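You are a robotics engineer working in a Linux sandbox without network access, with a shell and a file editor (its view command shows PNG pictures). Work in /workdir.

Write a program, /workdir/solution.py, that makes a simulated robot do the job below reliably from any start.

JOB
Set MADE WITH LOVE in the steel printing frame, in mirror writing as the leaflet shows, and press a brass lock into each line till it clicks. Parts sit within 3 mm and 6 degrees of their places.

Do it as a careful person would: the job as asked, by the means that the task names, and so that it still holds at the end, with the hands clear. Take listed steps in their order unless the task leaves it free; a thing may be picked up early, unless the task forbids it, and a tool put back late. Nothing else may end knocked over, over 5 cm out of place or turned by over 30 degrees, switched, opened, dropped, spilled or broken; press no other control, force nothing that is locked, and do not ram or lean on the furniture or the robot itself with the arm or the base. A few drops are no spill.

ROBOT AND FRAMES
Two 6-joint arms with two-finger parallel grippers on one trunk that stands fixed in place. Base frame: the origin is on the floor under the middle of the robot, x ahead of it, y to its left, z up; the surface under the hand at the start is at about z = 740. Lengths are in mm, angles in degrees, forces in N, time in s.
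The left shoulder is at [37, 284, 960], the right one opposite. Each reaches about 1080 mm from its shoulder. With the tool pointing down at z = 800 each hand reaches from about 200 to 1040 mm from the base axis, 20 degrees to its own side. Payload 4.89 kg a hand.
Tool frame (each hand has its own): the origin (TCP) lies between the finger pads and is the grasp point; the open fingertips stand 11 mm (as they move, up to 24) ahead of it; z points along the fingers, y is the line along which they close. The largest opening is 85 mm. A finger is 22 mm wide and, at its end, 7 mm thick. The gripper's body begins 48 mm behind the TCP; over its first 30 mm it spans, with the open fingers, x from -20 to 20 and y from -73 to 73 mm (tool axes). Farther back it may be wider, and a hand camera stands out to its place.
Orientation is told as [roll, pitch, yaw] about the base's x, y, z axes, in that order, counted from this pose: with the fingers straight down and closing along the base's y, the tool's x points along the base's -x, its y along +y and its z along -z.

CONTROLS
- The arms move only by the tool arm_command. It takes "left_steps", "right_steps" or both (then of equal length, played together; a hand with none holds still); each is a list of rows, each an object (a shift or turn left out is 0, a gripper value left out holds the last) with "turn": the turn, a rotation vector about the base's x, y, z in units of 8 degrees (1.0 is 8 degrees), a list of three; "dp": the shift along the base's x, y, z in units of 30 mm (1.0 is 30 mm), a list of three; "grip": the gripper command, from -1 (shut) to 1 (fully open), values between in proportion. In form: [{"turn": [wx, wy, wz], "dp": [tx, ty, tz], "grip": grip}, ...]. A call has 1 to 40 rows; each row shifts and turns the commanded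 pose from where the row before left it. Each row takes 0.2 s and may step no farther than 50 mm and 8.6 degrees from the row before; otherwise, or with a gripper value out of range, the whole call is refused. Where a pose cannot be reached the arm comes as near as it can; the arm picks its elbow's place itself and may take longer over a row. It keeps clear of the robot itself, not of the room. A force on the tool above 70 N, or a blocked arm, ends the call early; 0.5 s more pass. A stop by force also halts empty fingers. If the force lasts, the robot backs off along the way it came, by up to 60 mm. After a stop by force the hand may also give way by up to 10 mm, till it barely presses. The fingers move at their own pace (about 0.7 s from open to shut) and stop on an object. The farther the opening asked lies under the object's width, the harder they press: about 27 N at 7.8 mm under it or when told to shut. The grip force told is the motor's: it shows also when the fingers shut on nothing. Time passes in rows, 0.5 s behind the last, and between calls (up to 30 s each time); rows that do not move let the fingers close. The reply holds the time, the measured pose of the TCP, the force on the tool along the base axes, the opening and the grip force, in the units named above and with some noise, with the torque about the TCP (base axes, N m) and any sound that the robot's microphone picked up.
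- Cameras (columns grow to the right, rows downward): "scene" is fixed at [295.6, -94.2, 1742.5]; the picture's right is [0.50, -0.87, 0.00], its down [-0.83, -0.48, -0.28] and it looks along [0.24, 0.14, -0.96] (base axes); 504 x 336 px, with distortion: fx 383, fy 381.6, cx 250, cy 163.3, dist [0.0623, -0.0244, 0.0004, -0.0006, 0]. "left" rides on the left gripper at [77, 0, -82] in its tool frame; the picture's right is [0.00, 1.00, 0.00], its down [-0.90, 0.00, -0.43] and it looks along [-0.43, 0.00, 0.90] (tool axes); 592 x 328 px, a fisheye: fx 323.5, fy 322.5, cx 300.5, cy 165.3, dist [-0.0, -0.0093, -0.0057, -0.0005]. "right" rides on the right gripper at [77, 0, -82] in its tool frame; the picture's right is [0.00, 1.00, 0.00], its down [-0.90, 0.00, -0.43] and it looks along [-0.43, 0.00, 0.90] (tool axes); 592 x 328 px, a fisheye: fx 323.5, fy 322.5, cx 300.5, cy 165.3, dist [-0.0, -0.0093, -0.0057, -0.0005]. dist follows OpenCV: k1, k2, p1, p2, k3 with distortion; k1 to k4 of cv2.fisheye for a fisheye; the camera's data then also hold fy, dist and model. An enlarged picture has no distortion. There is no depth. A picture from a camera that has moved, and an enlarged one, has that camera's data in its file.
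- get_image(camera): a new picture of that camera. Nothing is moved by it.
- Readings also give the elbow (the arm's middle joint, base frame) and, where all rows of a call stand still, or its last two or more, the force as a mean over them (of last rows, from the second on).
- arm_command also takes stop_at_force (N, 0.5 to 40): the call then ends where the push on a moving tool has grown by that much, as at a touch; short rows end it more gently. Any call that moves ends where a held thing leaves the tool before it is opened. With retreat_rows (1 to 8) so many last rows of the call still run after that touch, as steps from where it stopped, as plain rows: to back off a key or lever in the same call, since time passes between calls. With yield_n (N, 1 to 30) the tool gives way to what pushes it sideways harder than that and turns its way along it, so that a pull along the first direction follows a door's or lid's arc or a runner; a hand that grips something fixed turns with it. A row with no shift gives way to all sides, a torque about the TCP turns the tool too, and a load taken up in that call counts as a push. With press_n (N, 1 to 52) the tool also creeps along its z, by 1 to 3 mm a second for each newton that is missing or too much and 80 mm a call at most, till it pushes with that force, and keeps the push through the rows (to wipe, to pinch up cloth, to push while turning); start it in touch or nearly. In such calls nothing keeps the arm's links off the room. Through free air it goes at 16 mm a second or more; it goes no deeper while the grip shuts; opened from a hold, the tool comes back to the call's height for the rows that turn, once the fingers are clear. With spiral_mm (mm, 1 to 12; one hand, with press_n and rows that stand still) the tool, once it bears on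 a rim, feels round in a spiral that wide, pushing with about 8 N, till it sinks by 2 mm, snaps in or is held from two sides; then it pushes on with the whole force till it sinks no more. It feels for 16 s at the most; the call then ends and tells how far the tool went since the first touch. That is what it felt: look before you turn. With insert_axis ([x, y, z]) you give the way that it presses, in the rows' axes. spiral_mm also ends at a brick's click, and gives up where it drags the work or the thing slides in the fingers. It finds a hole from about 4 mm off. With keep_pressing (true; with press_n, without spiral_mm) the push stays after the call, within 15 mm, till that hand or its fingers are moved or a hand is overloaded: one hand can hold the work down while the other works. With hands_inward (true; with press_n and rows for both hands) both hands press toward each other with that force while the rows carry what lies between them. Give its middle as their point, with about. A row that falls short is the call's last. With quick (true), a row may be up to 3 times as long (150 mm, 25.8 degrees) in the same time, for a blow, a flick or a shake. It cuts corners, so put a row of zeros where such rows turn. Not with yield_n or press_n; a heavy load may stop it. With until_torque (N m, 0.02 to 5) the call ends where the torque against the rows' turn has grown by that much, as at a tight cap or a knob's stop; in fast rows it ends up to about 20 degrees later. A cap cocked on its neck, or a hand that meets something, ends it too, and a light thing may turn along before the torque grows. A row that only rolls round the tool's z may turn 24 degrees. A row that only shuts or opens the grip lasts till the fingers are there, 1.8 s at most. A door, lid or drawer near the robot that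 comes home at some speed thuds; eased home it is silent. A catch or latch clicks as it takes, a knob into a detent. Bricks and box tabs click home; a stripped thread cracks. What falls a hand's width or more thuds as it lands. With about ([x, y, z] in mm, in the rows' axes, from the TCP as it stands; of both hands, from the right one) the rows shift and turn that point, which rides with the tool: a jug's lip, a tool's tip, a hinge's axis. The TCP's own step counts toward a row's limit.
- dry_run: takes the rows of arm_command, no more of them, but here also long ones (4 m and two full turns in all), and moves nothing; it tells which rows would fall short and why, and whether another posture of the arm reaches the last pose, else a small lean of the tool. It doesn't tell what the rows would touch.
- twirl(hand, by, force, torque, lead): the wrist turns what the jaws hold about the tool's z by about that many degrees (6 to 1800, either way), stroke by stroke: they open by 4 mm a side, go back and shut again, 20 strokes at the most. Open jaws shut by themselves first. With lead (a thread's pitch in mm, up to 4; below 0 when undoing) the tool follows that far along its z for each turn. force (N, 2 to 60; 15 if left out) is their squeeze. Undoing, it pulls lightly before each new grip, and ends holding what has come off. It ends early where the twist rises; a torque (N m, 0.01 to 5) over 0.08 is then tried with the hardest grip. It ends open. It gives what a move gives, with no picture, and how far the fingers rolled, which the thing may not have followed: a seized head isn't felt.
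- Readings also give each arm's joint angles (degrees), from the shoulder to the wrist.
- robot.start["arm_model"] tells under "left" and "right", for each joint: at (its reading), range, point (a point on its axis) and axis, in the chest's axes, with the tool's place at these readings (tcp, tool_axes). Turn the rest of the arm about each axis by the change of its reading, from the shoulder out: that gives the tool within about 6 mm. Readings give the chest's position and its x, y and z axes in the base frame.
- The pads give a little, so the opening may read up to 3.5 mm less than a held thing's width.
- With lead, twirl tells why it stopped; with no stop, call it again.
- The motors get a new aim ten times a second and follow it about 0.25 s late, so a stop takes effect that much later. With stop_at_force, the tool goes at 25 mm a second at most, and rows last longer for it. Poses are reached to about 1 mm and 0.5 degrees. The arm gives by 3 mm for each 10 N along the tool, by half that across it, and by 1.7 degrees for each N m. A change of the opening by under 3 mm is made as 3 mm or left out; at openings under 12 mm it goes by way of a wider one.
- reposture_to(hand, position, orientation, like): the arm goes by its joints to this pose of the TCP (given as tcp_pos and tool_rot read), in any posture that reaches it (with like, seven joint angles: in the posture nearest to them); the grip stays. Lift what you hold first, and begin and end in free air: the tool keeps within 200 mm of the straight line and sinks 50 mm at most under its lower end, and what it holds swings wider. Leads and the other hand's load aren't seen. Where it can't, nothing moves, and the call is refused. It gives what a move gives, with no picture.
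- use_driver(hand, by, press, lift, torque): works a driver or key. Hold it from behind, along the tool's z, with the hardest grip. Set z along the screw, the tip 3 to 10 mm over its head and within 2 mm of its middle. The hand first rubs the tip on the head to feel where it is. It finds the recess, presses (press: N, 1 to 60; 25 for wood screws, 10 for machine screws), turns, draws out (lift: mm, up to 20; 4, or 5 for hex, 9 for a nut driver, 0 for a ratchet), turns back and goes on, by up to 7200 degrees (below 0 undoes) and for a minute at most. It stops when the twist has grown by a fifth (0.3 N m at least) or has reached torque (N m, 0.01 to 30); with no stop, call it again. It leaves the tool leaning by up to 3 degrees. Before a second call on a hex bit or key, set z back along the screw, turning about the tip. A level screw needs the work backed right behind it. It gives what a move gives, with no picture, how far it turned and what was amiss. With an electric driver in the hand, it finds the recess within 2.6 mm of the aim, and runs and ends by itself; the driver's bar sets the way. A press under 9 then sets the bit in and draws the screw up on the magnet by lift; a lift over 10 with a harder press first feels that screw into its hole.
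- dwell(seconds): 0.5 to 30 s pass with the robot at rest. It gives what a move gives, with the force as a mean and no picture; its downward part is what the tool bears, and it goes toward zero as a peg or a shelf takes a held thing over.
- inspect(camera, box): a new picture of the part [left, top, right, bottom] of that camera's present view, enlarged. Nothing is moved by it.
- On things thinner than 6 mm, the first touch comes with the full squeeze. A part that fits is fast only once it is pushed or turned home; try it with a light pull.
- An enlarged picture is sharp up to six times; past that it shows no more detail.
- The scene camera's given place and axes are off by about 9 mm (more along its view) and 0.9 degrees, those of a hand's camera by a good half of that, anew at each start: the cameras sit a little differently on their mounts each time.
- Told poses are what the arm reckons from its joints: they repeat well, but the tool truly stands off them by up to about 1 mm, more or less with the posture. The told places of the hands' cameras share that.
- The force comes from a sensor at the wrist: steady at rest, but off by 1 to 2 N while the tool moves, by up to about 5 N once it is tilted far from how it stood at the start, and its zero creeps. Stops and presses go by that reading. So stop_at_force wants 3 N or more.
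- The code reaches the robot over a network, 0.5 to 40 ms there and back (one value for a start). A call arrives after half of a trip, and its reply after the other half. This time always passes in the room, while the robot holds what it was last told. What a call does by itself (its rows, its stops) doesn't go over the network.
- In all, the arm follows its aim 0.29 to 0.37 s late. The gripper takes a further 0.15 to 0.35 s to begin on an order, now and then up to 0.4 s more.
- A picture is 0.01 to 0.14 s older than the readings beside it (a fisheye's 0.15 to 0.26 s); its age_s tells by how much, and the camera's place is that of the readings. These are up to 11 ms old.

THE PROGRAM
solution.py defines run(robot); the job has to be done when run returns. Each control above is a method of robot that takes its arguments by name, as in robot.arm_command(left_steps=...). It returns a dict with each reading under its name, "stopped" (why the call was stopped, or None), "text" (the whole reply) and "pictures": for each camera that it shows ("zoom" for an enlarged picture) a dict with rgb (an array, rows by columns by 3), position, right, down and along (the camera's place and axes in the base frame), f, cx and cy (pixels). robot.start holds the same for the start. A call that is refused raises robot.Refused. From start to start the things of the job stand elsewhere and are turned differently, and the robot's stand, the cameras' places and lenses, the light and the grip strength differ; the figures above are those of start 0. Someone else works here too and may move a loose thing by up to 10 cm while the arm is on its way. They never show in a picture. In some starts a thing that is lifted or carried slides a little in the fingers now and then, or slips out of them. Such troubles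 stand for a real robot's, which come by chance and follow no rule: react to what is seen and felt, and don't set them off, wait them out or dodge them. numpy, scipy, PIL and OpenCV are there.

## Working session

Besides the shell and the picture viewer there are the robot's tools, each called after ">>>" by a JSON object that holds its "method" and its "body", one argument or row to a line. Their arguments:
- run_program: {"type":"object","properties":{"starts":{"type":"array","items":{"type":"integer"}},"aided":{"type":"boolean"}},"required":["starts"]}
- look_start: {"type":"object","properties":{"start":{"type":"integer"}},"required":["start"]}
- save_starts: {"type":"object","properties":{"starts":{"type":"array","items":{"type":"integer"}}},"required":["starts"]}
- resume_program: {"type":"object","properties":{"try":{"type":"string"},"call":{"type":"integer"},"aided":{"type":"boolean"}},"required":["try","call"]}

Start 0 reads:
clock: 0.0
left_tcp_pos: [563.0, 200.5, 1005.4]
left_tool_rot: [0.0, 0.0, 0.1]
left_force: [0.0, 0.0, 0.0]
left_torque: [0.0, 0.0, 0.0]
left_width: 85.1
left_grip_force: 0.0
left_joint angles: [9.5, 8.6, 0.0, 101.2, 109.8, 90.0, 9.5]
left_elbow: [121.0, 402.9, 1380.1]
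right_tcp_pos: [658.9, -304.1, 1081.3]
right_tool_rot: [0.0, 0.0, 0.1]
right_force: [0.0, 0.0, 0.0]
right_torque: [0.0, 0.0, 0.0]
right_width: 85.1
right_grip_force: 0.0
right_joint angles: [-1.8, 14.4, 0.0, 82.6, 97.0, 90.0, -1.8]
right_elbow: [166.1, -416.2, 1371.9]
chest position: [0.0, 0.1, 960.0]
chest axes: [[1.0, 0.0004, 0.0], [-0.0004, 1.0, 0.0], [0.0, 0.0, 1.0]]
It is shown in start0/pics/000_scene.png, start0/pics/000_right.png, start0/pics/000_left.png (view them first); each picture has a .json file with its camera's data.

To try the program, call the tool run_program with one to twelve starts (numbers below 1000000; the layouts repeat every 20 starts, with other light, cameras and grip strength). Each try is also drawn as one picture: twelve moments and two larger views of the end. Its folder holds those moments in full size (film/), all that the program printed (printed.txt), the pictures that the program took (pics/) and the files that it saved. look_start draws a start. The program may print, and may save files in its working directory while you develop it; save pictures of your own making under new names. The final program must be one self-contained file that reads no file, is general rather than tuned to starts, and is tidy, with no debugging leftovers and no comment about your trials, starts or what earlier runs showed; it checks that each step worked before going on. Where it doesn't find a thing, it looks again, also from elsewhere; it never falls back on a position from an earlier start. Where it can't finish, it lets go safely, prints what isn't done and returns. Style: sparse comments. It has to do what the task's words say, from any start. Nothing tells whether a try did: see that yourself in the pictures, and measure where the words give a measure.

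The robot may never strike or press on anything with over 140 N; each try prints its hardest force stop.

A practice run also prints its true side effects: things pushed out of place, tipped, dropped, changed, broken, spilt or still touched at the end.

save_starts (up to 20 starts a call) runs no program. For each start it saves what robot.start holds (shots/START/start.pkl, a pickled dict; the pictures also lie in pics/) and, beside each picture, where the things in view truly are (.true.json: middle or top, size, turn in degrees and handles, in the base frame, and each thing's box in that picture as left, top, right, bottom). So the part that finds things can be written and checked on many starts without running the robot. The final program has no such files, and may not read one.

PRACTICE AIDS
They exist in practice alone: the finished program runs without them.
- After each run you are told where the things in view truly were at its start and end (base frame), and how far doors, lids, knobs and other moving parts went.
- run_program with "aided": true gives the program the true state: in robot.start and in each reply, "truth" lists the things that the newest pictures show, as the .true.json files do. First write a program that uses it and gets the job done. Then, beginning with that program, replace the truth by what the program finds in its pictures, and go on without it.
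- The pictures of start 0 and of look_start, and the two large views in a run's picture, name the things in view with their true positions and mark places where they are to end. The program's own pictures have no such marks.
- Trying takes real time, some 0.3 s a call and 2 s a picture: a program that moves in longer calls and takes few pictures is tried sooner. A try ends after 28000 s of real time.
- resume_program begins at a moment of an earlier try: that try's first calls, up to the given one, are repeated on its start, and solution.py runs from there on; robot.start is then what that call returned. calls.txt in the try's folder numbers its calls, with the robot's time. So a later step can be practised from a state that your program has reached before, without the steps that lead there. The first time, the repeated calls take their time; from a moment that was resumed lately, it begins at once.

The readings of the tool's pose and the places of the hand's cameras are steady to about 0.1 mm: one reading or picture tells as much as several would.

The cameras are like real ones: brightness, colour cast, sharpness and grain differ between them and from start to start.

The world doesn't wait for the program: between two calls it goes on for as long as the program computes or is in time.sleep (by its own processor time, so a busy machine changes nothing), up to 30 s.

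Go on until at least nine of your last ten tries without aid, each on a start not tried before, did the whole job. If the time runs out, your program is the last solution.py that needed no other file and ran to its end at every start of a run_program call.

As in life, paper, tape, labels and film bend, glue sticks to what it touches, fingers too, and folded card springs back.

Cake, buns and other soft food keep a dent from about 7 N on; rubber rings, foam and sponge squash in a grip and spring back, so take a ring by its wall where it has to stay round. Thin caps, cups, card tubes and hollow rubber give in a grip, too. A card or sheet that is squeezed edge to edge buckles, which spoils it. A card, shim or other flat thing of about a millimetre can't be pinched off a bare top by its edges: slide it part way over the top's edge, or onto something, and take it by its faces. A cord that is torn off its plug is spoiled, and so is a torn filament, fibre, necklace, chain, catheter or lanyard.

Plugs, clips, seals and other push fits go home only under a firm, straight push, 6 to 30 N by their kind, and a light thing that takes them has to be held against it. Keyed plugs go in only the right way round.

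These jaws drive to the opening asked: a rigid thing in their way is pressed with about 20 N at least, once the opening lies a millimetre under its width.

```bash
cd /workdir; ls -laR . | head -50; cat start0/pics/*.json; nproc; free -g; python3 -c "import cv2, scipy, numpy; print(cv2.__version__, scipy.__version__, numpy.__version__)"
```

```text
.:
total 16
drwxr-xr-x  4 agent agent 4096 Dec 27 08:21 .
drwxr-xr-x 22 root  root  4096 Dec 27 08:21 ..
drwxr-xr-x  2 agent agent 4096 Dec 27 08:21 pics
drwxr-xr-x  3 agent agent 4096 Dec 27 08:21 start0

./pics:
total 8
drwxr-xr-x 2 agent agent 4096 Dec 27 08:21 .
drwxr-xr-x 4 agent agent 4096 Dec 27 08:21 ..

./start0:
total 12
drwxr-xr-x 3 agent agent 4096 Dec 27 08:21 .
drwxr-xr-x 4 agent agent 4096 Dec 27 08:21 ..
drwxr-xr-x 2 agent agent 4096 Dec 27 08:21 pics

./start0/pics:
total 792
drwxr-xr-x 2 agent agent   4096 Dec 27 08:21 .
drwxr-xr-x 3 agent agent   4096 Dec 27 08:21 ..
-rw-r--r-- 1 agent agent    269 Jan  1  1970 000_left.json
-rw-r--r-- 1 agent agent 288765 Jan  1  1970 000_left.png
-rw-r--r-- 1 agent agent    270 Jan  1  1970 000_right.json
-rw-r--r-- 1 agent agent 252361 Jan  1  1970 000_right.png
-rw-r--r-- 1 agent agent    274 Jan  1  1970 000_scene.json
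-rw-r--r-- 1 agent agent 241961 Jan  1  1970 000_scene.png
{"position": [486.9, 201.3, 1087.1], "right": [-0.0032, 1.0, 0.0003], "down": [0.9025, 0.0027, 0.4306], "along": [0.4306, 0.0016, -0.9025], "f": 323.5, "cx": 300.5, "cy": 165.3, "fy": 322.5, "dist": [-0.0, -0.0093, -0.0057, -0.0005], "model": "fisheye", "age_s": 0.217}{"position": [582.4, -303.7, 1162.9], "right": [-0.0032, 1.0, 0.0002], "down": [0.9026, 0.0028, 0.4305], "along": [0.4305, 0.0015, -0.9026], "f": 323.5, "cx": 300.5, "cy": 165.3, "fy": 322.5, "dist": [-0.0, -0.0093, -0.0057, -0.0005], "model": "fisheye", "age_s": 0.246}{"position": [295.6, -94.2, 1742.5], "right": [0.4972, -0.8677, 0.0], "down": [-0.8327, -0.4771, -0.281], "along": [0.2438, 0.1397, -0.9597], "f": 383.0, "cx": 250.0, "cy": 163.3, "fy": 381.6, "dist": [0.0623, -0.0244, 0.0004, -0.0006, 0], "model": "radial", "age_s": 0.097}2
               total        used        free      shared  buff/cache   available
Mem:               3           0           3           0           0           3
Swap:              0           0           0
4.12.0 1.16.1 2.3.5
```

View /workdir/start0/pics/000_scene.png

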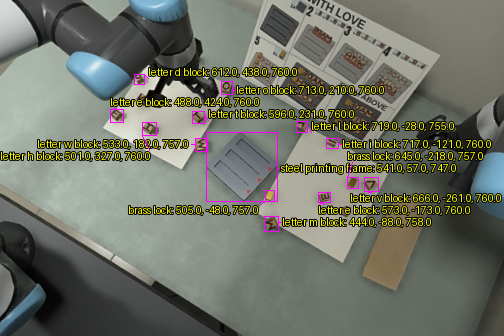

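View /workdir/start0/pics/000_left.png

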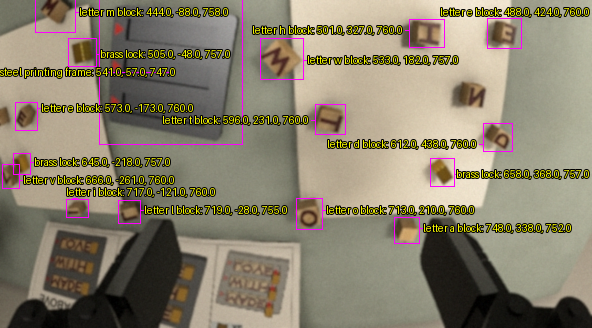

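View /workdir/start0/pics/000_right.png

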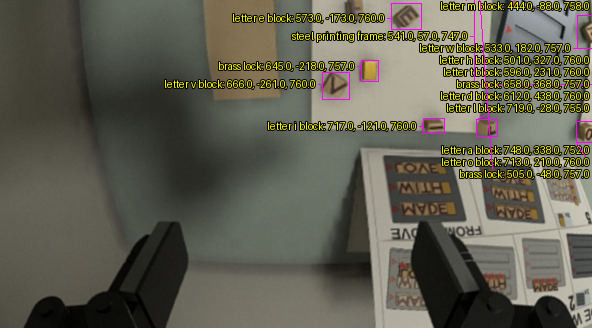

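>>> {"method": "save_starts", "body": {
  "starts": [0,1,2,3,4,5,6,7,8,9,10,11,12,13,14,15,16,17,18,19]
}}

```text
shots/0: start.pkl, pics/000_scene.true.json, pics/000_right.true.json, pics/000_left.true.json
shots/1: start.pkl, pics/000_scene.true.json, pics/000_right.true.json, pics/000_left.true.json
shots/2: start.pkl, pics/000_scene.true.json, pics/000_right.true.json, pics/000_left.true.json
shots/3: start.pkl, pics/000_scene.true.json, pics/000_right.true.json, pics/000_left.true.json
shots/4: start.pkl, pics/000_scene.true.json, pics/000_right.true.json, pics/000_left.true.json
shots/5: start.pkl, pics/000_scene.true.json, pics/000_right.true.json, pics/000_left.true.json
shots/6: start.pkl, pics/000_scene.true.json, pics/000_right.true.json, pics/000_left.true.json
shots/7: start.pkl, pics/000_scene.true.json, pics/000_right.true.json, pics/000_left.true.json
shots/8: start.pkl, pics/000_scene.true.json, pics/000_right.true.json, pics/000_left.true.json
shots/9: start.pkl, pics/000_scene.true.json, pics/000_right.true.json, pics/000_left.true.json
shots/10: start.pkl, pics/000_scene.true.json, pics/000_right.true.json, pics/000_left.true.json
shots/11: start.pkl, pics/000_scene.true.json, pics/000_right.true.json, pics/000_left.true.json
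shots/12: start.pkl, pics/000_scene.true.json, pics/000_right.true.json, pics/000_left.true.json
shots/13: start.pkl, pics/000_scene.true.json, pics/000_right.true.json, pics/000_left.true.json
shots/14: start.pkl, pics/000_scene.true.json, pics/000_right.true.json, pics/000_left.true.json
shots/15: start.pkl, pics/000_scene.true.json, pics/000_right.true.json, pics/000_left.true.json
shots/16: start.pkl, pics/000_scene.true.json, pics/000_right.true.json, pics/000_left.true.json
shots/17: start.pkl, pics/000_scene.true.json, pics/000_right.true.json, pics/000_left.true.json
shots/18: start.pkl, pics/000_scene.true.json, pics/000_right.true.json, pics/000_left.true.json
shots/19: start.pkl, pics/000_scene.true.json, pics/000_right.true.json, pics/000_left.true.json
```

>>> {"method": "look_start", "body": {
  "start": 1
}}

```text
clock: 0.0
left_tcp_pos: [549.8, 108.3, 1084.5]
left_tool_rot: [0.0, 0.0, 0.0]
left_force: [0.0, 0.0, 0.0]
left_torque: [0.0, 0.0, 0.0]
left_width: 85.3
left_grip_force: 0.1
left_joint angles: [19.1, 10.4, 0.0, 87.2, 97.5, 90.0, 19.1]
left_elbow: [130.1, 387.9, 1378.1]
right_tcp_pos: [507.4, -422.0, 1014.5]
right_tool_rot: [0.0, 0.0, 0.0]
right_force: [0.0, 0.0, 0.0]
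right_torque: [0.0, 0.0, 0.0]
right_width: 85.3
right_grip_force: 0.0
right_joint angles: [-17.7, -6.0, 0.0, 114.8, 108.8, 90.0, -17.8]
right_elbow: [20.1, -400.0, 1382.9]
chest position: [0.2, 0.0, 959.9]
chest axes: [[1.0, 0.0004, 0.0], [-0.0004, 1.0, 0.0], [0.0, 0.0, 1.0]]
pictures: runs/002_start1/pics/000_scene.png, runs/002_start1/pics/000_right.png, runs/002_start1/pics/000_left.png
```

```bash
cd /workdir; ls shots/0 shots/0/pics; cat shots/0/pics/000_scene.true.json; echo; python3 -c "
import pickle
d=pickle.load(open('shots/0/start.pkl','rb'))
for k,v in d.items():
    if k=='pictures':
        for c,p in v.items(): print(c,{a:(b if a!='rgb' else b.shape) for a,b in p.items()})
    else: print(k,repr(v))
"
```

```text
shots/0:
pics
start.pkl

shots/0/pics:
000_left.json
000_left.png
000_left.true.json
000_right.json
000_right.png
000_right.true.json
000_scene.json
000_scene.png
000_scene.true.json
{"time_s": 0.0, "things": [{"name": "steel printing frame", "centre": [541.0, 57.0, 747.0], "size": [140.0, 136.0, 15.0], "yaw": -102.0, "tilt": 0, "foot_top_z": [740.0, 755.0], "box": [206, 132, 277, 201]}, {"name": "letter m block", "centre": [444.0, -88.0, 758.0], "size": [26.0, 24.0, 23.0], "yaw": 59.0, "tilt": 29, "foot_top_z": [739.0, 777.0], "box": [264, 216, 278, 231]}, {"name": "letter a block", "centre": [748.0, 338.0, 752.0], "size": [22.0, 24.0, 23.0], "yaw": 81.0, "tilt": 90, "foot_top_z": [740.0, 764.0]}, {"name": "letter d block", "centre": [612.0, 438.0, 760.0], "size": [20.0, 24.0, 23.0], "yaw": -25.0, "tilt": 0, "foot_top_z": [748.0, 771.0], "box": [134, 74, 144, 84]}, {"name": "letter e block", "centre": [488.0, 424.0, 760.0], "size": [18.0, 24.0, 23.0], "yaw": 83.0, "tilt": 0, "foot_top_z": [748.0, 771.0], "box": [110, 109, 123, 122]}, {"name": "letter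 w block", "centre": [533.0, 182.0, 757.0], "size": [30.0, 24.0, 23.0], "yaw": -139.0, "tilt": 18, "foot_top_z": [740.0, 773.0], "box": [195, 138, 207, 151]}, {"name": "letter i block", "centre": [717.0, -121.0, 760.0], "size": [12.0, 24.0, 23.0], "yaw": -174.0, "tilt": 0, "foot_top_z": [748.0, 771.0], "box": [326, 138, 338, 148]}, {"name": "letter t block", "centre": [596.0, 231.0, 760.0], "size": [20.0, 24.0, 23.0], "yaw": -14.0, "tilt": 0, "foot_top_z": [748.0, 771.0], "box": [192, 111, 204, 123]}, {"name": "letter h block", "centre": [501.0, 327.0, 760.0], "size": [24.0, 24.0, 23.0], "yaw": -1.0, "tilt": 0, "foot_top_z": [748.0, 771.0], "box": [142, 122, 156, 135]}, {"name": "letter l block", "centre": [719.0, -28.0, 755.0], "size": [17.0, 24.0, 23.0], "yaw": 3.0, "tilt": 26, "foot_top_z": [740.0, 771.0], "box": [296, 121, 307, 132]}, {"name": "letter o block", "centre": [713.0, 210.0, 760.0], "size": [26.0, 24.0, 23.0], "yaw": -165.0, "tilt": 0, "foot_top_z": [748.0, 771.0], "box": [221, 81, 232, 94]}, {"name": "letter v block", "centre": [666.0, -261.0, 760.0], "size": [24.0, 24.0, 23.0], "yaw": 60.0, "tilt": 0, "foot_top_z": [748.0, 771.0], "box": [364, 177, 378, 191]}, {"name": "letter e block", "centre": [573.0, -173.0, 760.0], "size": [18.0, 24.0, 23.0], "yaw": -136.0, "tilt": 0, "foot_top_z": [748.0, 771.0], "box": [318, 192, 330, 202]}, {"name": "brass lock", "centre": [658.0, 368.0, 757.0], "size": [16.0, 24.0, 19.0], "yaw": 130.0, "tilt": 0, "foot_top_z": [748.0, 767.0]}, {"name": "brass lock", "centre": [505.0, -48.0, 757.0], "size": [16.0, 24.0, 19.0], "yaw": -86.0, "tilt": 0, "foot_top_z": [748.0, 767.0], "box": [265, 190, 274, 201]}, {"name": "brass lock", "centre": [645.0, -218.0, 757.0], "size": [16.0, 24.0, 19.0], "yaw": 91.0, "tilt": 0, "foot_top_z":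 [748.0, 767.0], "box": [347, 177, 358, 188]}]}
stopped None
text 'clock: 0.0\nleft_tcp_pos: [563.0, 200.5, 1005.4]\nleft_tool_rot: [0.0, 0.0, 0.1]\nleft_force: [0.0, 0.0, 0.0]\nleft_torque: [0.0, 0.0, 0.0]\nleft_width: 85.1\nleft_grip_force: 0.0\nleft_joint angles: [9.5, 8.6, 0.0, 101.2, 109.8, 90.0, 9.5]\nleft_elbow: [121.0, 402.9, 1380.1]\nright_tcp_pos: [658.9, -304.1, 1081.3]\nright_tool_rot: [0.0, 0.0, 0.1]\nright_force: [0.0, 0.0, 0.0]\nright_torque: [0.0, 0.0, 0.0]\nright_width: 85.1\nright_grip_force: 0.0\nright_joint angles: [-1.8, 14.4, 0.0, 82.6, 97.0, 90.0, -1.8]\nright_elbow: [166.1, -416.2, 1371.9]\nchest position: [0.0, 0.1, 960.0]\nchest axes: [[1.0, 0.0004, 0.0], [-0.0004, 1.0, 0.0], [0.0, 0.0, 1.0]]'
clock 0.0
left_tcp_pos [563.0, 200.5, 1005.4]
left_tool_rot [0.0, 0.0, 0.1]
left_force [0.0, 0.0, 0.0]
left_torque [0.0, 0.0, 0.0]
left_width 85.1
left_grip_force 0.0
left_joint angles [9.5, 8.6, 0.0, 101.2, 109.8, 90.0, 9.5]
left_elbow [121.0, 402.9, 1380.1]
right_tcp_pos [658.9, -304.1, 1081.3]
right_tool_rot [0.0, 0.0, 0.1]
right_force [0.0, 0.0, 0.0]
right_torque [0.0, 0.0, 0.0]
right_width 85.1
right_grip_force 0.0
right_joint angles [-1.8, 14.4, 0.0, 82.6, 97.0, 90.0, -1.8]
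right_elbow [166.1, -416.2, 1371.9]
chest position [0.0, 0.1, 960.0]
chest axes [[1.0, 0.0004, 0.0], [-0.0004, 1.0, 0.0], [0.0, 0.0, 1.0]]
scene {'position': array([ 295.6,  -94.2, 1742.5]), 'right': array([ 0.4972, -0.8677,  0.    ]), 'down': array([-0.8327, -0.4771, -0.281 ]), 'along': array([ 0.2438,  0.1397, -0.9597]), 'f': 383.0, 'cx': 250.0, 'cy': 163.3, 'fy': 381.6, 'dist': array([ 0.0623, -0.0244,  0.0004, -0.0006,  0.    ]), 'model': 'radial', 'age_s': 0.097, 'rgb': (336, 504, 3)}
right {'position': array([ 582.4, -303.7, 1162.9]), 'right': array([-3.2e-03,  1.0e+00,  2.0e-04]), 'down': array([0.9026, 0.0028, 0.4305]), 'along': array([ 0.4305,  0.0015, -0.9026]), 'f': 323.5, 'cx': 300.5, 'cy': 165.3, 'fy': 322.5, 'dist': array([-0.    , -0.0093, -0.0057, -0.0005]), 'model': 'fisheye', 'age_s': 0.246, 'rgb': (328, 592, 3)}
left {'position': array([ 486.9,  201.3, 1087.1]), 'right': array([-3.2e-03,  1.0e+00,  3.0e-04]), 'down': array([0.9025, 0.0027, 0.4306]), 'along': array([ 0.4306,  0.0016, -0.9025]), 'f': 323.5, 'cx': 300.5, 'cy': 165.3, 'fy': 322.5, 'dist': array([-0.    , -0.0093, -0.0057, -0.0005]), 'model': 'fisheye', 'age_s': 0.217, 'rgb': (328, 592, 3)}
arm_model {'left': {'at': [9.46, 8.61, 0.0, 101.19, 109.8, 89.99, 9.5], 'range': [[-170.0, 170.0], [-95.0, 112.0], [0.0, 0.0], [2.0, 164.0], [-66.0, 273.0], [-170.0, 170.0], [-175.0, 175.0]], 'point': [[60.0, 420.0, 0.0], [37.3, 283.9, 0.0], [37.3, 283.9, 0.0], [121.6, 402.6, 420.2], [485.4, 342.0, 287.4], [464.6, 216.7, 287.4], [563.2, 200.3, 187.4]], 'axis': [[0.0, 0.0, -1.0], [0.1644, 0.9864, 0.0], [0.0, 0.0, 0.0], [0.1644, 0.9864, 0.0], [-0.1644, -0.9864, 0.0], [0.9864, -0.1644, 0.0], [0.0, 0.0001, 1.0]], 'slides': [False, False, False, False, False, False, False], 'tcp': [563.2, 200.3, 45.4], 'tool_axes':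 [[-1.0, -0.0007, 0.0], [-0.0007, 1.0, -0.0001], [0.0, -0.0001, -1.0]]}, 'right': {'at': [-1.78, 14.42, 0.0, 82.63, 97.04, 90.01, -1.81], 'range': [[-170.0, 170.0], [-95.0, 112.0], [0.0, 0.0], [2.0, 164.0], [-66.0, 273.0], [-170.0, 170.0], [-175.0, 175.0]], 'point': [[60.0, -420.0, 0.0], [64.3, -282.1, 0.0], [64.3, -282.1, 0.0], [166.0, -416.3, 411.6], [554.9, -428.4, 363.5], [558.8, -301.4, 363.5], [658.7, -304.6, 263.4]], 'axis': [[0.0, 0.0, 1.0], [0.0311, 0.9995, 0.0], [0.0, 0.0, 0.0], [0.0311, 0.9995, 0.0], [-0.0311, -0.9995, 0.0], [-0.9995, 0.0311, 0.0002], [-0.0002, -0.0001, -1.0]], 'slides': [False, False, False, False, False, False, False], 'tcp': [658.7, -304.6, 121.4], 'tool_axes': [[-1.0, -0.0005, 0.0002], [-0.0005, 1.0, -0.0001], [-0.0002, -0.0001, -1.0]]}}
```

View /workdir/runs/002_start1/pics/000_scene.png

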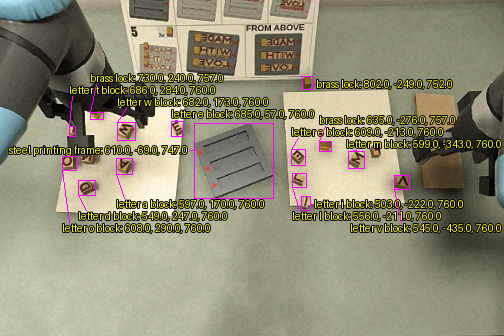

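```bash
cd /workdir; cat > lay.py <<'E'
import json,glob,sys
def things(s):
    out={}
    for c in ['scene','left','right']:
        for t in json.load(open(f'shots/{s}/pics/000_{c}.true.json'))['things']:
            k=(t['name'],tuple(t.get('centre',t.get('top',[0]))))
            out.setdefault(k,t)
    return list(out.values())
if __name__=='__main__':
  for s in range(20):
    print('---',s)
    for t in things(s):
        extra={k:v for k,v in t.items() if k not in('name','centre','size','yaw','tilt','foot_top_z','box')}
        print(' ',t['name'].replace('letter ','').replace(' block','').replace('steel printing ','').replace('brass ',''),*[int(v) for v in t['centre']],'y%d'%t['yaw'],('T%d'%t['tilt'] if t['tilt'] else ''),extra or '',end=';')
    print()
E
python3 lay.py
```

```text
--- 0
  frame 541 57 747 y-102  ;  m 444 -88 758 y59 T29 ;  a 748 338 752 y81 T90 ;  d 612 438 760 y-25  ;  e 488 424 760 y83  ;  w 533 182 757 y-139 T18 ;  i 717 -121 760 y-174  ;  t 596 231 760 y-14  ;  h 501 327 760 y-1  ;  l 719 -28 755 y3 T26 ;  o 713 210 760 y-165  ;  v 666 -261 760 y60  ;  e 573 -173 760 y-136  ;  lock 658 368 757 y130  ;  lock 505 -48 757 y-86  ;  lock 645 -218 757 y91  ;
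--- 1
  frame 610 -69 747 y111  ;  m 599 -343 760 y-34  ;  a 597 170 760 y70  ;  d 549 247 760 y-151  ;  e 685 57 760 y118  ;  w 682 173 760 y154  ;  i 503 -222 760 y-107  ;  t 686 284 760 y-91  ;  h 769 168 760 y105  ;  l 556 -211 760 y154  ;  o 608 290 760 y6  ;  v 545 -435 760 y79  ;  e 609 -213 760 y-46  ;  lock 730 240 757 y-114  ;  lock 802 -249 752 y95 T90 ;  lock 635 -276 757 y172  ;
--- 2
  frame 690 140 747 y0  ;  m 514 -173 760 y-59  ;  a 602 350 760 y-152  ;  d 764 392 760 y-16  ;  e 520 316 760 y176  ;  w 731 449 760 y84  ;  i 544 -2 760 y51  ;  t 624 253 760 y119  ;  h 703 340 760 y86  ;  l 624 -30 760 y71  ;  o 688 300 760 y89  ;  v 501 -37 760 y13  ;  e 544 -102 760 y-24  ;  lock 508 367 757 y-52  ;  lock 638 23 753 y156 T27 ;  lock 699 -182 757 y27  ;
--- 3
  frame 561 81 747 y-109  ;  m 680 -190 760 y-42  ;  a 520 434 760 y-139  ;  d 768 287 760 y168  ;  e 667 289 760 y11  ;  w 785 399 758 y-48 T26 ;  i 736 -206 760 y-177  ;  t 722 274 760 y80  ;  h 611 223 760 y-163  ;  l 598 -19 748 y-151 T90 ;  o 725 173 755 y-32 T25 ;  v 566 -212 760 y-59  ;  e 534 -17 752 y3 T90 ;  lock 584 303 757 y-159  ;  lock 639 -289 757 y20  ;  lock 655 -233 757 y-165  ;
--- 4
  frame 597 63 747 y-90  ;  m 639 -128 760 y17  ;  a 653 206 760 y-168  ;  d 556 245 760 y-67  ;  e 614 329 760 y-82  ;  w 506 373 760 y105  ;  i 533 -167 760 y178  ;  t 485 172 752 y162  ;  h 686 288 760 y-45  ;  l 669 -21 748 y-8 T90 ;  o 694 381 760 y-124  ;  v 479 -249 760 y-172  ;  e 454 -21 752 y-145  ;  lock 431 304 752 y69 T90 ;  lock 634 -173 757 y87  ;  lock 610 -219 757 y165  ;
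--- 5
  frame 613 22 747 y-56  ;  m 525 -196 760 y20  ;  a 676 331 760 y-67  ;  d 521 225 760 y-104  ;  e 717 287 760 y170  ;  w 566 251 760 y117  ;  i 686 -112 760 y133  ;  t 609 238 760 y-82  ;  h 438 188 757 y65 T28 ;  l 623 -226 760 y-39  ;  o 575 388 760 y-85  ;  v 426 -133 752 y66 T90 ;  e 619 -308 760 y80  ;  lock 513 336 757 y-127  ;  lock 685 -160 757 y-167  ;  lock 487 -301 757 y112  ;
--- 6
  frame 594 -9 747 y-91  ;  m 623 -120 757 y121 T24 ;  a 652 275 760 y-41  ;  d 700 300 760 y-156  ;  e 616 143 760 y135  ;  w 503 302 760 y-94  ;  i 470 -294 760 y58  ;  t 658 102 760 y-109  ;  h 500 149 760 y89  ;  l 705 -131 760 y-174  ;  o 705 147 760 y119  ;  v 515 -351 760 y176  ;  e 498 -130 760 y-94  ;  lock 426 172 748 y-155 T90 ;  lock 675 -315 757 y24  ;  lock 704 -263 757 y1  ;
--- 7
  frame 510 65 747 y-18  ;  m 690 -84 760 y-8  ;  a 546 265 760 y-79  ;  d 590 299 760 y-110  ;  e 648 325 760 y119  ;  w 722 347 760 y-140  ;  i 458 -63 760 y-89  ;  t 556 203 760 y148  ;  h 752 264 755 y179 T64 ;  l 688 -164 760 y147  ;  o 719 173 755 y32 T25 ;  v 471 -164 760 y141  ;  e 625 -257 760 y123  ;  lock 698 285 757 y161  ;  lock 608 -147 757 y111  ;  lock 452 -271 757 y18  ;
--- 8
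  frame 607 126 747 y-87  ;  m 482 5 760 y-174  ;  a 508 220 752 y-82  ;  d 483 489 760 y-112  ;  e 564 227 756 y148 T20 ;  w 483 368 760 y-27  ;  i 592 -222 760 y55  ;  t 669 390 760 y-58  ;  h 736 414 758 y53 T29 ;  l 679 25 755 y26 T24 ;  o 598 393 760 y178  ;  v 678 -161 760 y166  ;  e 581 -104 760 y-118  ;  lock 533 356 757 y-14  ;  lock 522 -85 757 y77  ;  lock 689 -83 757 y-70  ;
--- 9
  frame 530 115 747 y-107  ;  m 632 -186 760 y159  ;  a 732 339 760 y94  ;  d 637 238 752 y-170 T90 ;  e 469 363 760 y-35  ;  w 704 390 760 y47  ;  i 609 -11 760 y122  ;  t 618 318 760 y160  ;  h 498 283 760 y70  ;  l 456 -55 760 y-131  ;  o 571 257 760 y63  ;  v 590 -124 760 y-175  ;  e 523 -72 760 y38  ;  lock 555 358 757 y-144  ;  lock 438 -211 753 y-61 T27 ;  lock 681 -123 757 y-60  ;
--- 10
  frame 630 125 747 y-90  ;  m 786 -100 758 y-31 T28 ;  a 556 381 760 y-41  ;  d 650 383 760 y-65  ;  e 551 216 749 y-98 T90 ;  w 792 365 756 y-10 T23 ;  i 673 -26 760 y-59  ;  t 661 255 760 y-91  ;  h 557 440 760 y6  ;  l 668 -121 760 y161  ;  o 600 223 755 y-152 T24 ;  v 715 -195 760 y-122  ;  e 775 7 760 y-171  ;  lock 482 391 748 y111 T90 ;  lock 710 -131 757 y-90  ;  lock 509 -153 757 y32  ;
--- 11
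  frame 532 124 747 y-59  ;  m 474 -152 760 y178  ;  a 653 311 760 y-42  ;  d 684 489 760 y59  ;  e 703 351 760 y124  ;  w 463 315 760 y99  ;  i 428 -56 752 y-92 T90 ;  t 485 476 760 y103  ;  h 640 469 760 y27  ;  l 670 -149 760 y118  ;  o 516 319 760 y95  ;  v 483 -232 760 y67  ;  e 684 -190 760 y-16  ;  lock 687 266 757 y119  ;  lock 511 -39 757 y-157  ;  lock 721 -178 757 y-25  ;
--- 12
  frame 652 106 747 y-88  ;  m 754 -64 760 y85  ;  a 569 306 760 y-115  ;  d 721 440 760 y108  ;  e 722 267 760 y179  ;  w 514 281 760 y60  ;  i 581 -153 760 y-134  ;  t 706 486 760 y106  ;  h 705 310 760 y-6  ;  l 473 -88 748 y-165 T90 ;  o 620 402 760 y-99  ;  v 591 1 760 y81  ;  e 619 -102 760 y-157  ;  lock 578 248 757 y7  ;  lock 541 -220 757 y55  ;  lock 509 -156 757 y130  ;
--- 13
  frame 672 127 747 y-147  ;  m 636 -233 760 y-79  ;  a 660 340 760 y-77  ;  d 794 481 755 y-88 T26 ;  e 547 334 760 y-79  ;  w 606 324 760 y33  ;  i 788 -153 760 y-159  ;  t 513 372 760 y9  ;  h 724 391 760 y-75  ;  l 523 -146 760 y-96  ;  o 662 487 760 y-33  ;  v 524 -193 760 y-174  ;  e 707 -88 760 y103  ;  lock 749 319 757 y-14  ;  lock 568 -83 757 y-105  ;  lock 613 -30 757 y-53  ;
--- 14
  frame 637 79 747 y90  ;  m 563 -14 752 y163 T90 ;  a 437 279 755 y170 T28 ;  d 515 191 760 y35  ;  e 569 339 760 y-21  ;  w 626 197 760 y180  ;  i 484 -127 760 y107  ;  t 643 364 760 y150  ;  h 743 401 756 y-153 T33 ;  l 469 -195 760 y71  ;  o 610 249 760 y-4  ;  v 702 -230 760 y159  ;  e 695 -182 760 y-136  ;  lock 720 239 757 y153  ;  lock 583 -194 757 y-95  ;  lock 607 -102 757 y-173  ;
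--- 15
  frame 574 31 747 y-13  ;  m 556 -338 760 y-129  ;  a 736 210 757 y-131 T23 ;  d 751 315 750 y170 T90 ;  e 522 319 760 y-176  ;  w 706 138 756 y115 T18 ;  i 677 -181 760 y-10  ;  t 559 253 760 y169  ;  h 601 268 760 y-117  ;  l 454 -225 760 y59  ;  o 424 244 753 y168 T90 ;  v 541 -107 760 y9  ;  e 501 -322 760 y151  ;  lock 664 380 757 y154  ;  lock 720 -101 757 y-34  ;  lock 713 -273 757 y39  ;
--- 16
  frame 643 111 747 y-90  ;  m 674 -119 760 y-15  ;  a 750 314 760 y-40  ;  d 766 228 760 y175  ;  e 751 394 760 y-88  ;  w 545 302 760 y-28  ;  i 507 -152 760 y-93  ;  t 533 243 760 y-47  ;  h 686 471 760 y-11  ;  l 519 -38 760 y53  ;  o 623 304 760 y34  ;  v 752 -108 760 y-164  ;  e 695 -216 760 y-52  ;  lock 484 382 752 y-103 T90 ;  lock 562 -56 757 y-164  ;  lock 623 7 757 y1  ;
--- 17
  frame 511 60 747 y-2  ;  m 503 -276 760 y21  ;  a 647 177 756 y154 T31 ;  d 610 260 760 y-63  ;  e 680 245 760 y103  ;  w 724 270 760 y121  ;  i 453 -240 760 y-116  ;  t 598 437 760 y40  ;  h 602 320 760 y30  ;  l 712 -61 760 y-124  ;  o 489 179 757 y58 T20 ;  v 628 -29 756 y88 T28 ;  e 482 -202 760 y66  ;  lock 555 228 757 y2  ;  lock 713 -131 757 y44  ;  lock 727 -185 757 y-52  ;
--- 18
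  frame 640 99 747 y-88  ;  m 693 -43 760 y111  ;  a 653 465 760 y-79  ;  d 743 280 760 y149  ;  e 508 320 760 y-87  ;  w 540 373 760 y-167  ;  i 618 -87 760 y46  ;  t 762 359 760 y-83  ;  h 747 467 760 y40  ;  l 520 3 760 y149  ;  o 634 228 757 y-45 T21 ;  v 762 -162 760 y-169  ;  e 739 -2 760 y-21  ;  lock 578 309 757 y-10  ;  lock 558 -107 757 y-63  ;  lock 711 -185 757 y159  ;
--- 19
  frame 616 -21 747 y-42  ;  m 494 -129 756 y-95 T27 ;  a 706 299 760 y152  ;  d 741 240 756 y-136 T22 ;  e 457 136 760 y51  ;  w 526 331 760 y-10  ;  i 614 -228 760 y130  ;  t 712 171 760 y-136  ;  h 623 283 760 y-132  ;  l 564 -237 760 y118  ;  o 639 152 760 y108  ;  v 454 -214 760 y54  ;  e 667 -166 760 y77  ;  lock 497 105 757 y-101  ;  lock 530 -282 757 y-69  ;  lock 625 -154 757 y-108  ;
```

```bash
cd /workdir; mkdir -p view; python3 -c "
import pickle,numpy as np,cv2
ims=[]
for s in range(20):
    d=pickle.load(open(f'shots/{s}/start.pkl','rb'))
    im=d['pictures']['scene']['rgb'].copy()
    p=d['pictures']['scene']
    print(s,im.shape,p['position'],p['right'],p['f'],d['pictures']['left']['rgb'].shape,d['pictures']['left']['f'],d['left_tcp_pos'],d['right_tcp_pos'],d['chest position'])
    im=cv2.resize(im,(504,336))
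    cv2.putText(im,str(s),(5,25),0,0.8,(255,0,0),2)
    ims.append(im)
for k in range(2):
    g=ims[k*12:k*12+12]
    while len(g)<12: g.append(g[0]*0)
    m=np.vstack([np.hstack(g[i*3:i*3+3]) for i in range(4)])
    cv2.imwrite(f'view/scenes{k}.png',m[...,::-1])
"
```

```text
0 (336, 504, 3) [ 295.6  -94.2 1742.5] [ 0.4972 -0.8677  0.    ] 383.0 (328, 592, 3) 323.5 [563.0, 200.5, 1005.4] [658.9, -304.1, 1081.3] [0.0, 0.1, 960.0]
1 (336, 504, 3) [ 240.3  -71.1 1714.8] [-0.0236 -0.9997  0.    ] 448.6 (328, 592, 3) 323.5 [549.8, 108.3, 1084.5] [507.4, -422.0, 1014.5] [0.2, 0.0, 959.9]
2 (336, 504, 3) [ 157.7  726.7 1360.8] [-0.8183 -0.5749  0.    ] 456.7 (328, 592, 3) 323.5 [646.1, 367.5, 1051.2] [539.8, -151.3, 1020.8] [0.1, -0.3, 960.2]
3 (336, 504, 3) [ 156.5  723.9 1349.6] [-0.8295 -0.5585  0.    ] 413.5 (328, 592, 3) 323.5 [612.2, 320.2, 1014.0] [634.3, -211.5, 1014.0] [-0.1, 0.3, 959.9]
4 (336, 504, 3) [ 191.5  677.5 1442.3] [-0.8965 -0.443   0.    ] 456.7 (328, 592, 3) 323.5 [671.0, 296.7, 1007.5] [598.5, -274.6, 984.7] [-0.1, -0.0, 960.2]
5 (336, 504, 3) [ 153.1 -391.  1592.9] [ 0.7697 -0.6384  0.    ] 438.6 (328, 592, 3) 323.5 [553.1, 90.3, 1038.4] [550.4, -382.9, 1022.4] [0.1, 0.0, 959.9]
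6 (336, 504, 3) [ 361.1 -162.9 1747.7] [ 0.4731 -0.881   0.    ] 373.0 (328, 592, 3) 323.5 [540.8, 147.1, 1084.4] [682.4, -324.9, 1064.1] [-0.2, -0.1, 959.9]
7 (336, 504, 3) [ 233.2  685.5 1388.4] [-0.8994 -0.4371  0.    ] 456.7 (328, 592, 3) 323.5 [598.8, 247.6, 1008.5] [561.3, -307.4, 1031.4] [-0.0, 0.1, 960.0]
8 (336, 504, 3) [  36.   661.2 1476. ] [-0.6471 -0.7624  0.    ] 453.4 (328, 592, 3) 323.5 [655.2, 301.1, 1067.4] [701.9, -286.8, 987.7] [0.0, -0.2, 960.0]
9 (336, 504, 3) [ -38.5  941.6 1583.5] [-0.8068 -0.5908  0.    ] 456.7 (328, 592, 3) 323.5 [632.4, 362.7, 1063.0] [644.0, -287.4, 1054.4] [-0.1, 0.1, 960.0]
10 (336, 504, 3) [ 248.7  800.6 1240.3] [-0.8728 -0.488   0.    ] 412.3 (328, 592, 3) 323.5 [639.1, 379.4, 1013.7] [578.4, -159.5, 987.7] [-0.0, -0.1, 960.0]
11 (336, 504, 3) [ -79.3 1121.  1300.6] [-0.8187 -0.5742  0.    ] 456.7 (328, 592, 3) 323.5 [585.3, 226.0, 989.8] [526.8, -191.3, 1035.4] [-0.0, 0.1, 959.9]
12 (336, 504, 3) [ 254.   818.9 1372.6] [-0.9113 -0.4118  0.    ] 440.0 (328, 592, 3) 323.5 [645.7, 261.8, 1003.3] [527.1, -191.7, 1039.6] [-0.2, 0.1, 960.1]
13 (336, 504, 3) [ 313.   -41.3 1774.2] [ 0.5145 -0.8575  0.    ] 347.3 (328, 592, 3) 323.5 [661.0, 329.9, 990.7] [534.7, -168.1, 986.8] [0.1, 0.1, 960.3]
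14 (336, 504, 3) [ -56.8 -475.3 1914.2] [ 0.6355 -0.7721  0.    ] 456.7 (328, 592, 3) 323.5 [592.3, 233.4, 990.5] [604.7, -318.8, 991.4] [-0.1, -0.0, 960.0]
15 (336, 504, 3) [ 139.1   68.8 1726.4] [-0.2909 -0.9568  0.    ] 456.7 (328, 592, 3) 323.5 [649.9, 238.1, 982.2] [666.4, -320.6, 1025.1] [0.1, 0.0, 959.9]
16 (336, 504, 3) [ 112.5 1021.3 1597.9] [-0.901  -0.4338  0.    ] 456.7 (328, 592, 3) 323.5 [610.3, 281.4, 985.7] [633.8, -249.4, 1047.0] [-0.0, -0.0, 960.0]
17 (336, 504, 3) [ 193.5  691.4 1490.3] [-0.885  -0.4655  0.    ] 456.7 (328, 592, 3) 323.5 [636.3, 197.7, 1041.4] [683.7, -391.3, 1069.4] [-0.0, 0.0, 959.8]
18 (336, 504, 3) [ 169.6  798.  1337.7] [-0.8529 -0.522   0.    ] 443.8 (328, 592, 3) 323.5 [522.0, 204.5, 1018.2] [588.5, -252.6, 1062.1] [-0.1, 0.1, 960.2]
19 (336, 504, 3) [ 324.7  609.4 1443.2] [-0.9238 -0.383   0.    ] 433.4 (328, 592, 3) 323.5 [540.3, 149.3, 1082.0] [634.7, -443.2, 1058.0] [0.1, 0.2, 959.9]
```

View /workdir/view/scenes0.png

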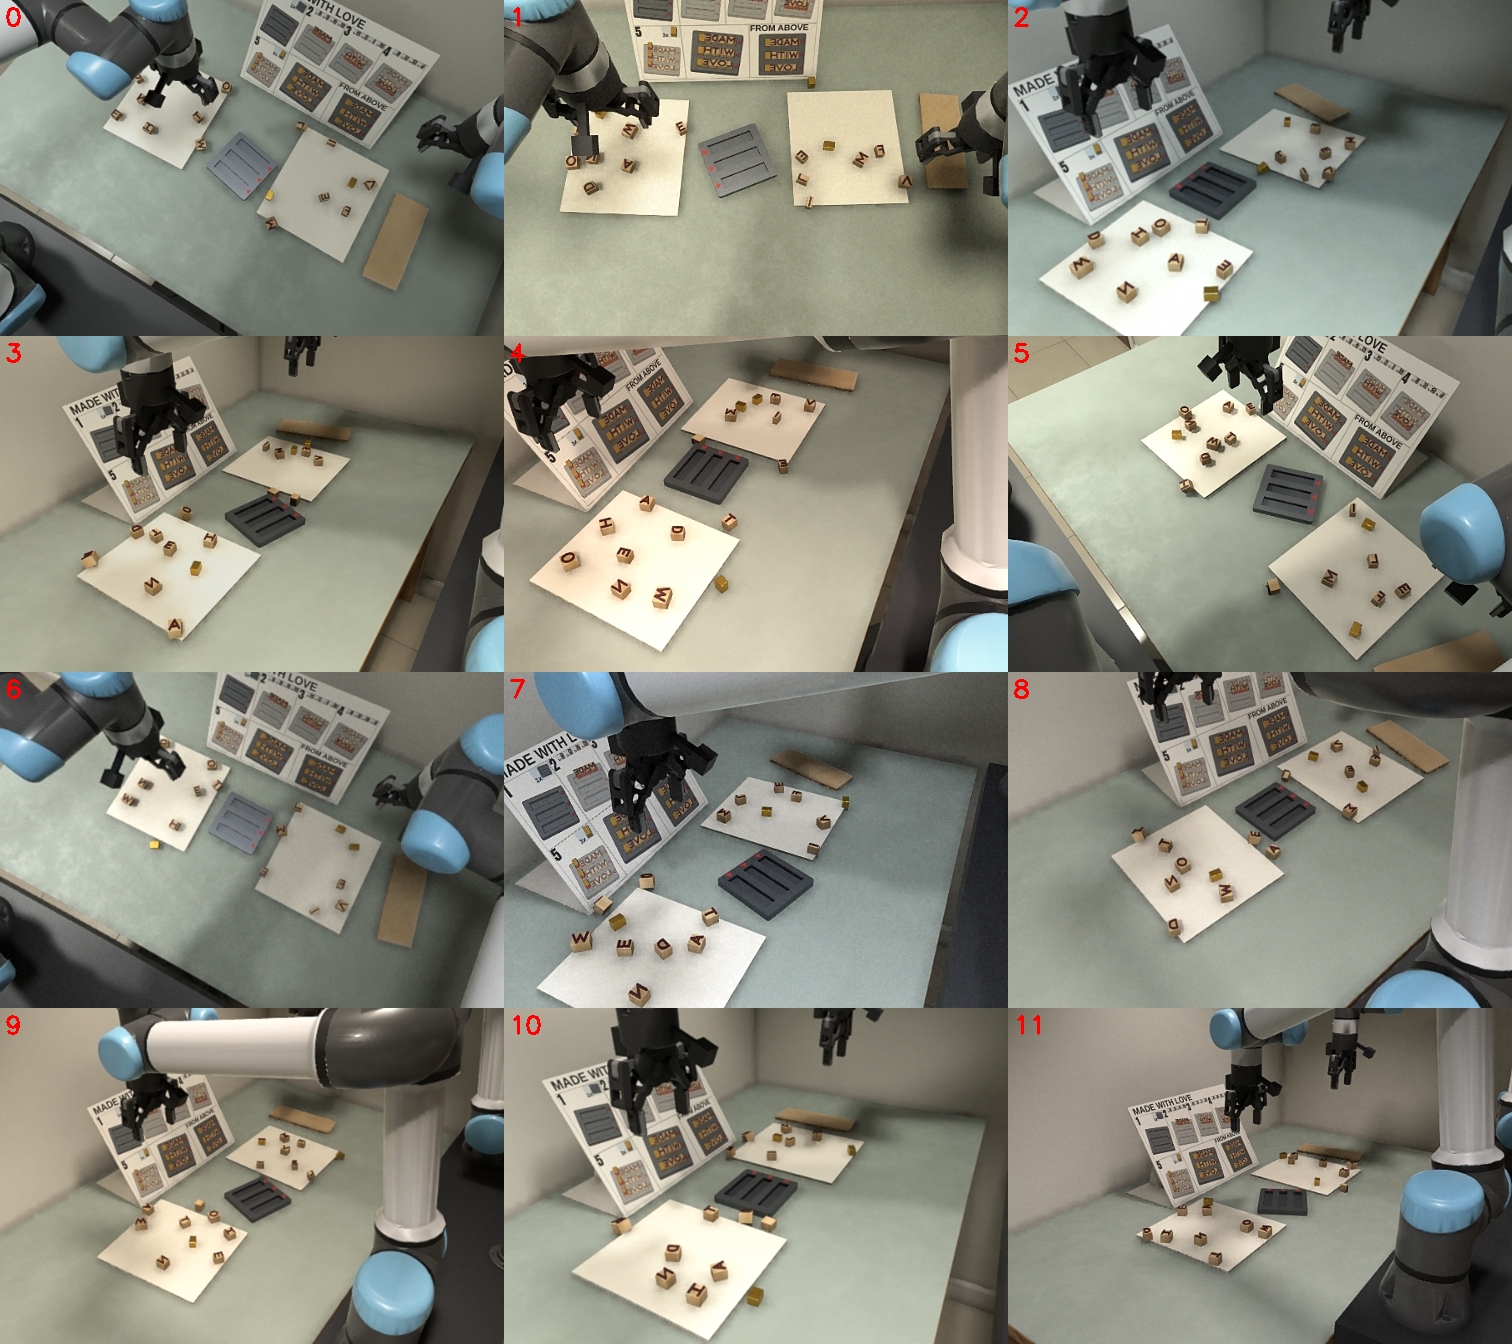

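View /workdir/view/scenes1.png

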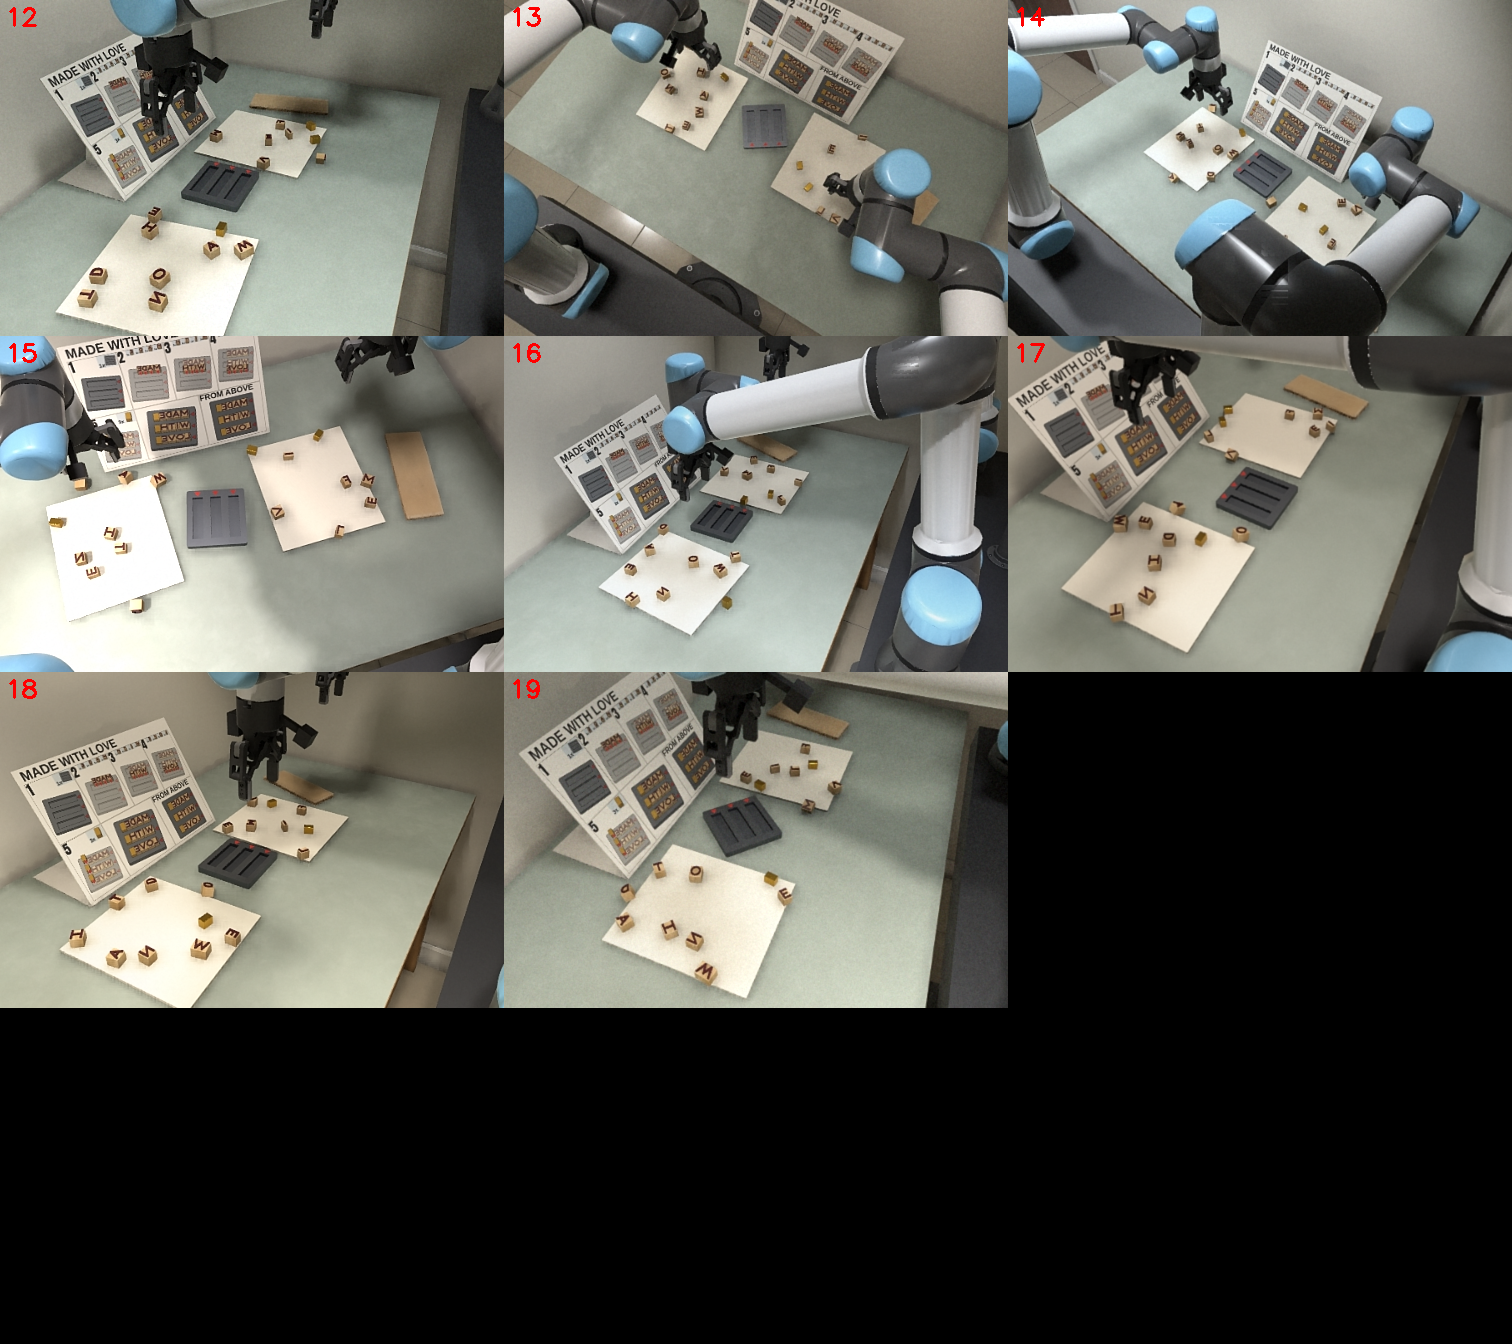

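```bash
cd /workdir; cat > solution.py <<'E'
import numpy as np, pickle
from scipy.spatial.transform import Rotation as Ro
R0=np.diag([-1.,1,-1])
def rot(rpy): return Ro.from_euler('xyz',rpy,degrees=True).as_matrix()@R0
def run(robot):
    st={'r':robot.start}
    def move(h,p,rpy,grip=None):
        r=st['r']
        p0=np.array(r[h+'_tcp_pos']);Ra=rot(r[h+'_tool_rot'])
        dp=np.array(p)-p0; w=Ro.from_matrix(rot(rpy)@Ra.T).as_rotvec(degrees=True)
        n=int(max(np.linalg.norm(dp)/40,np.linalg.norm(w)/8))+1
        rows=[dict(dp=list(dp/n/30),turn=list(w/n/8)) for i in range(n)]
        if grip is not None: rows[0]['grip']=grip
        st['r']=robot.arm_command(**{h+'_steps':rows})
        print(st['r']['text'],st['r'].keys(),st['r'].get('pictures',{}).keys())
    def pic(c,name,box=None):
        r=robot.get_image(camera=c) if box is None else robot.inspect(camera=c,box=box)
        print(name,r['text'],{k:{a:(b if a!='rgb' else b.shape) for a,b in v.items()} for k,v in r['pictures'].items()})
        pickle.dump(r,open(name+'.pkl','wb'))
    print(robot.start.get('truth'))
    move('right',[600,-350,1000],[0,0,0])
    move('left',[600,60,1000],[0,-20,0])
    pic('left','leaf')
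    pic('left','leafz',[150,60,450,300])
    move('left',[640,60,980],[0,-25,0])
    pic('left','leaf2')
    pic('left','leaf2z',[100,30,300,180])
    pic('left','leaf2z2',[300,30,500,180])
    move('left',[560,57,860],[0,25,0])
    pic('left','frame')
    pic('left','framez',[150,20,450,300])
    move('left',[560,57,830],[0,0,0])
    pic('left','frame2')
    move('left',[505,-48,820],[0,0,0])
    pic('left','lock')
    pic('left','lockz',[220,80,380,220])
    move('left',[596,231,820],[0,0,0])
    pic('left','t')
    pic('left','tz',[220,80,380,220])
E
```

```text
(no output)
```

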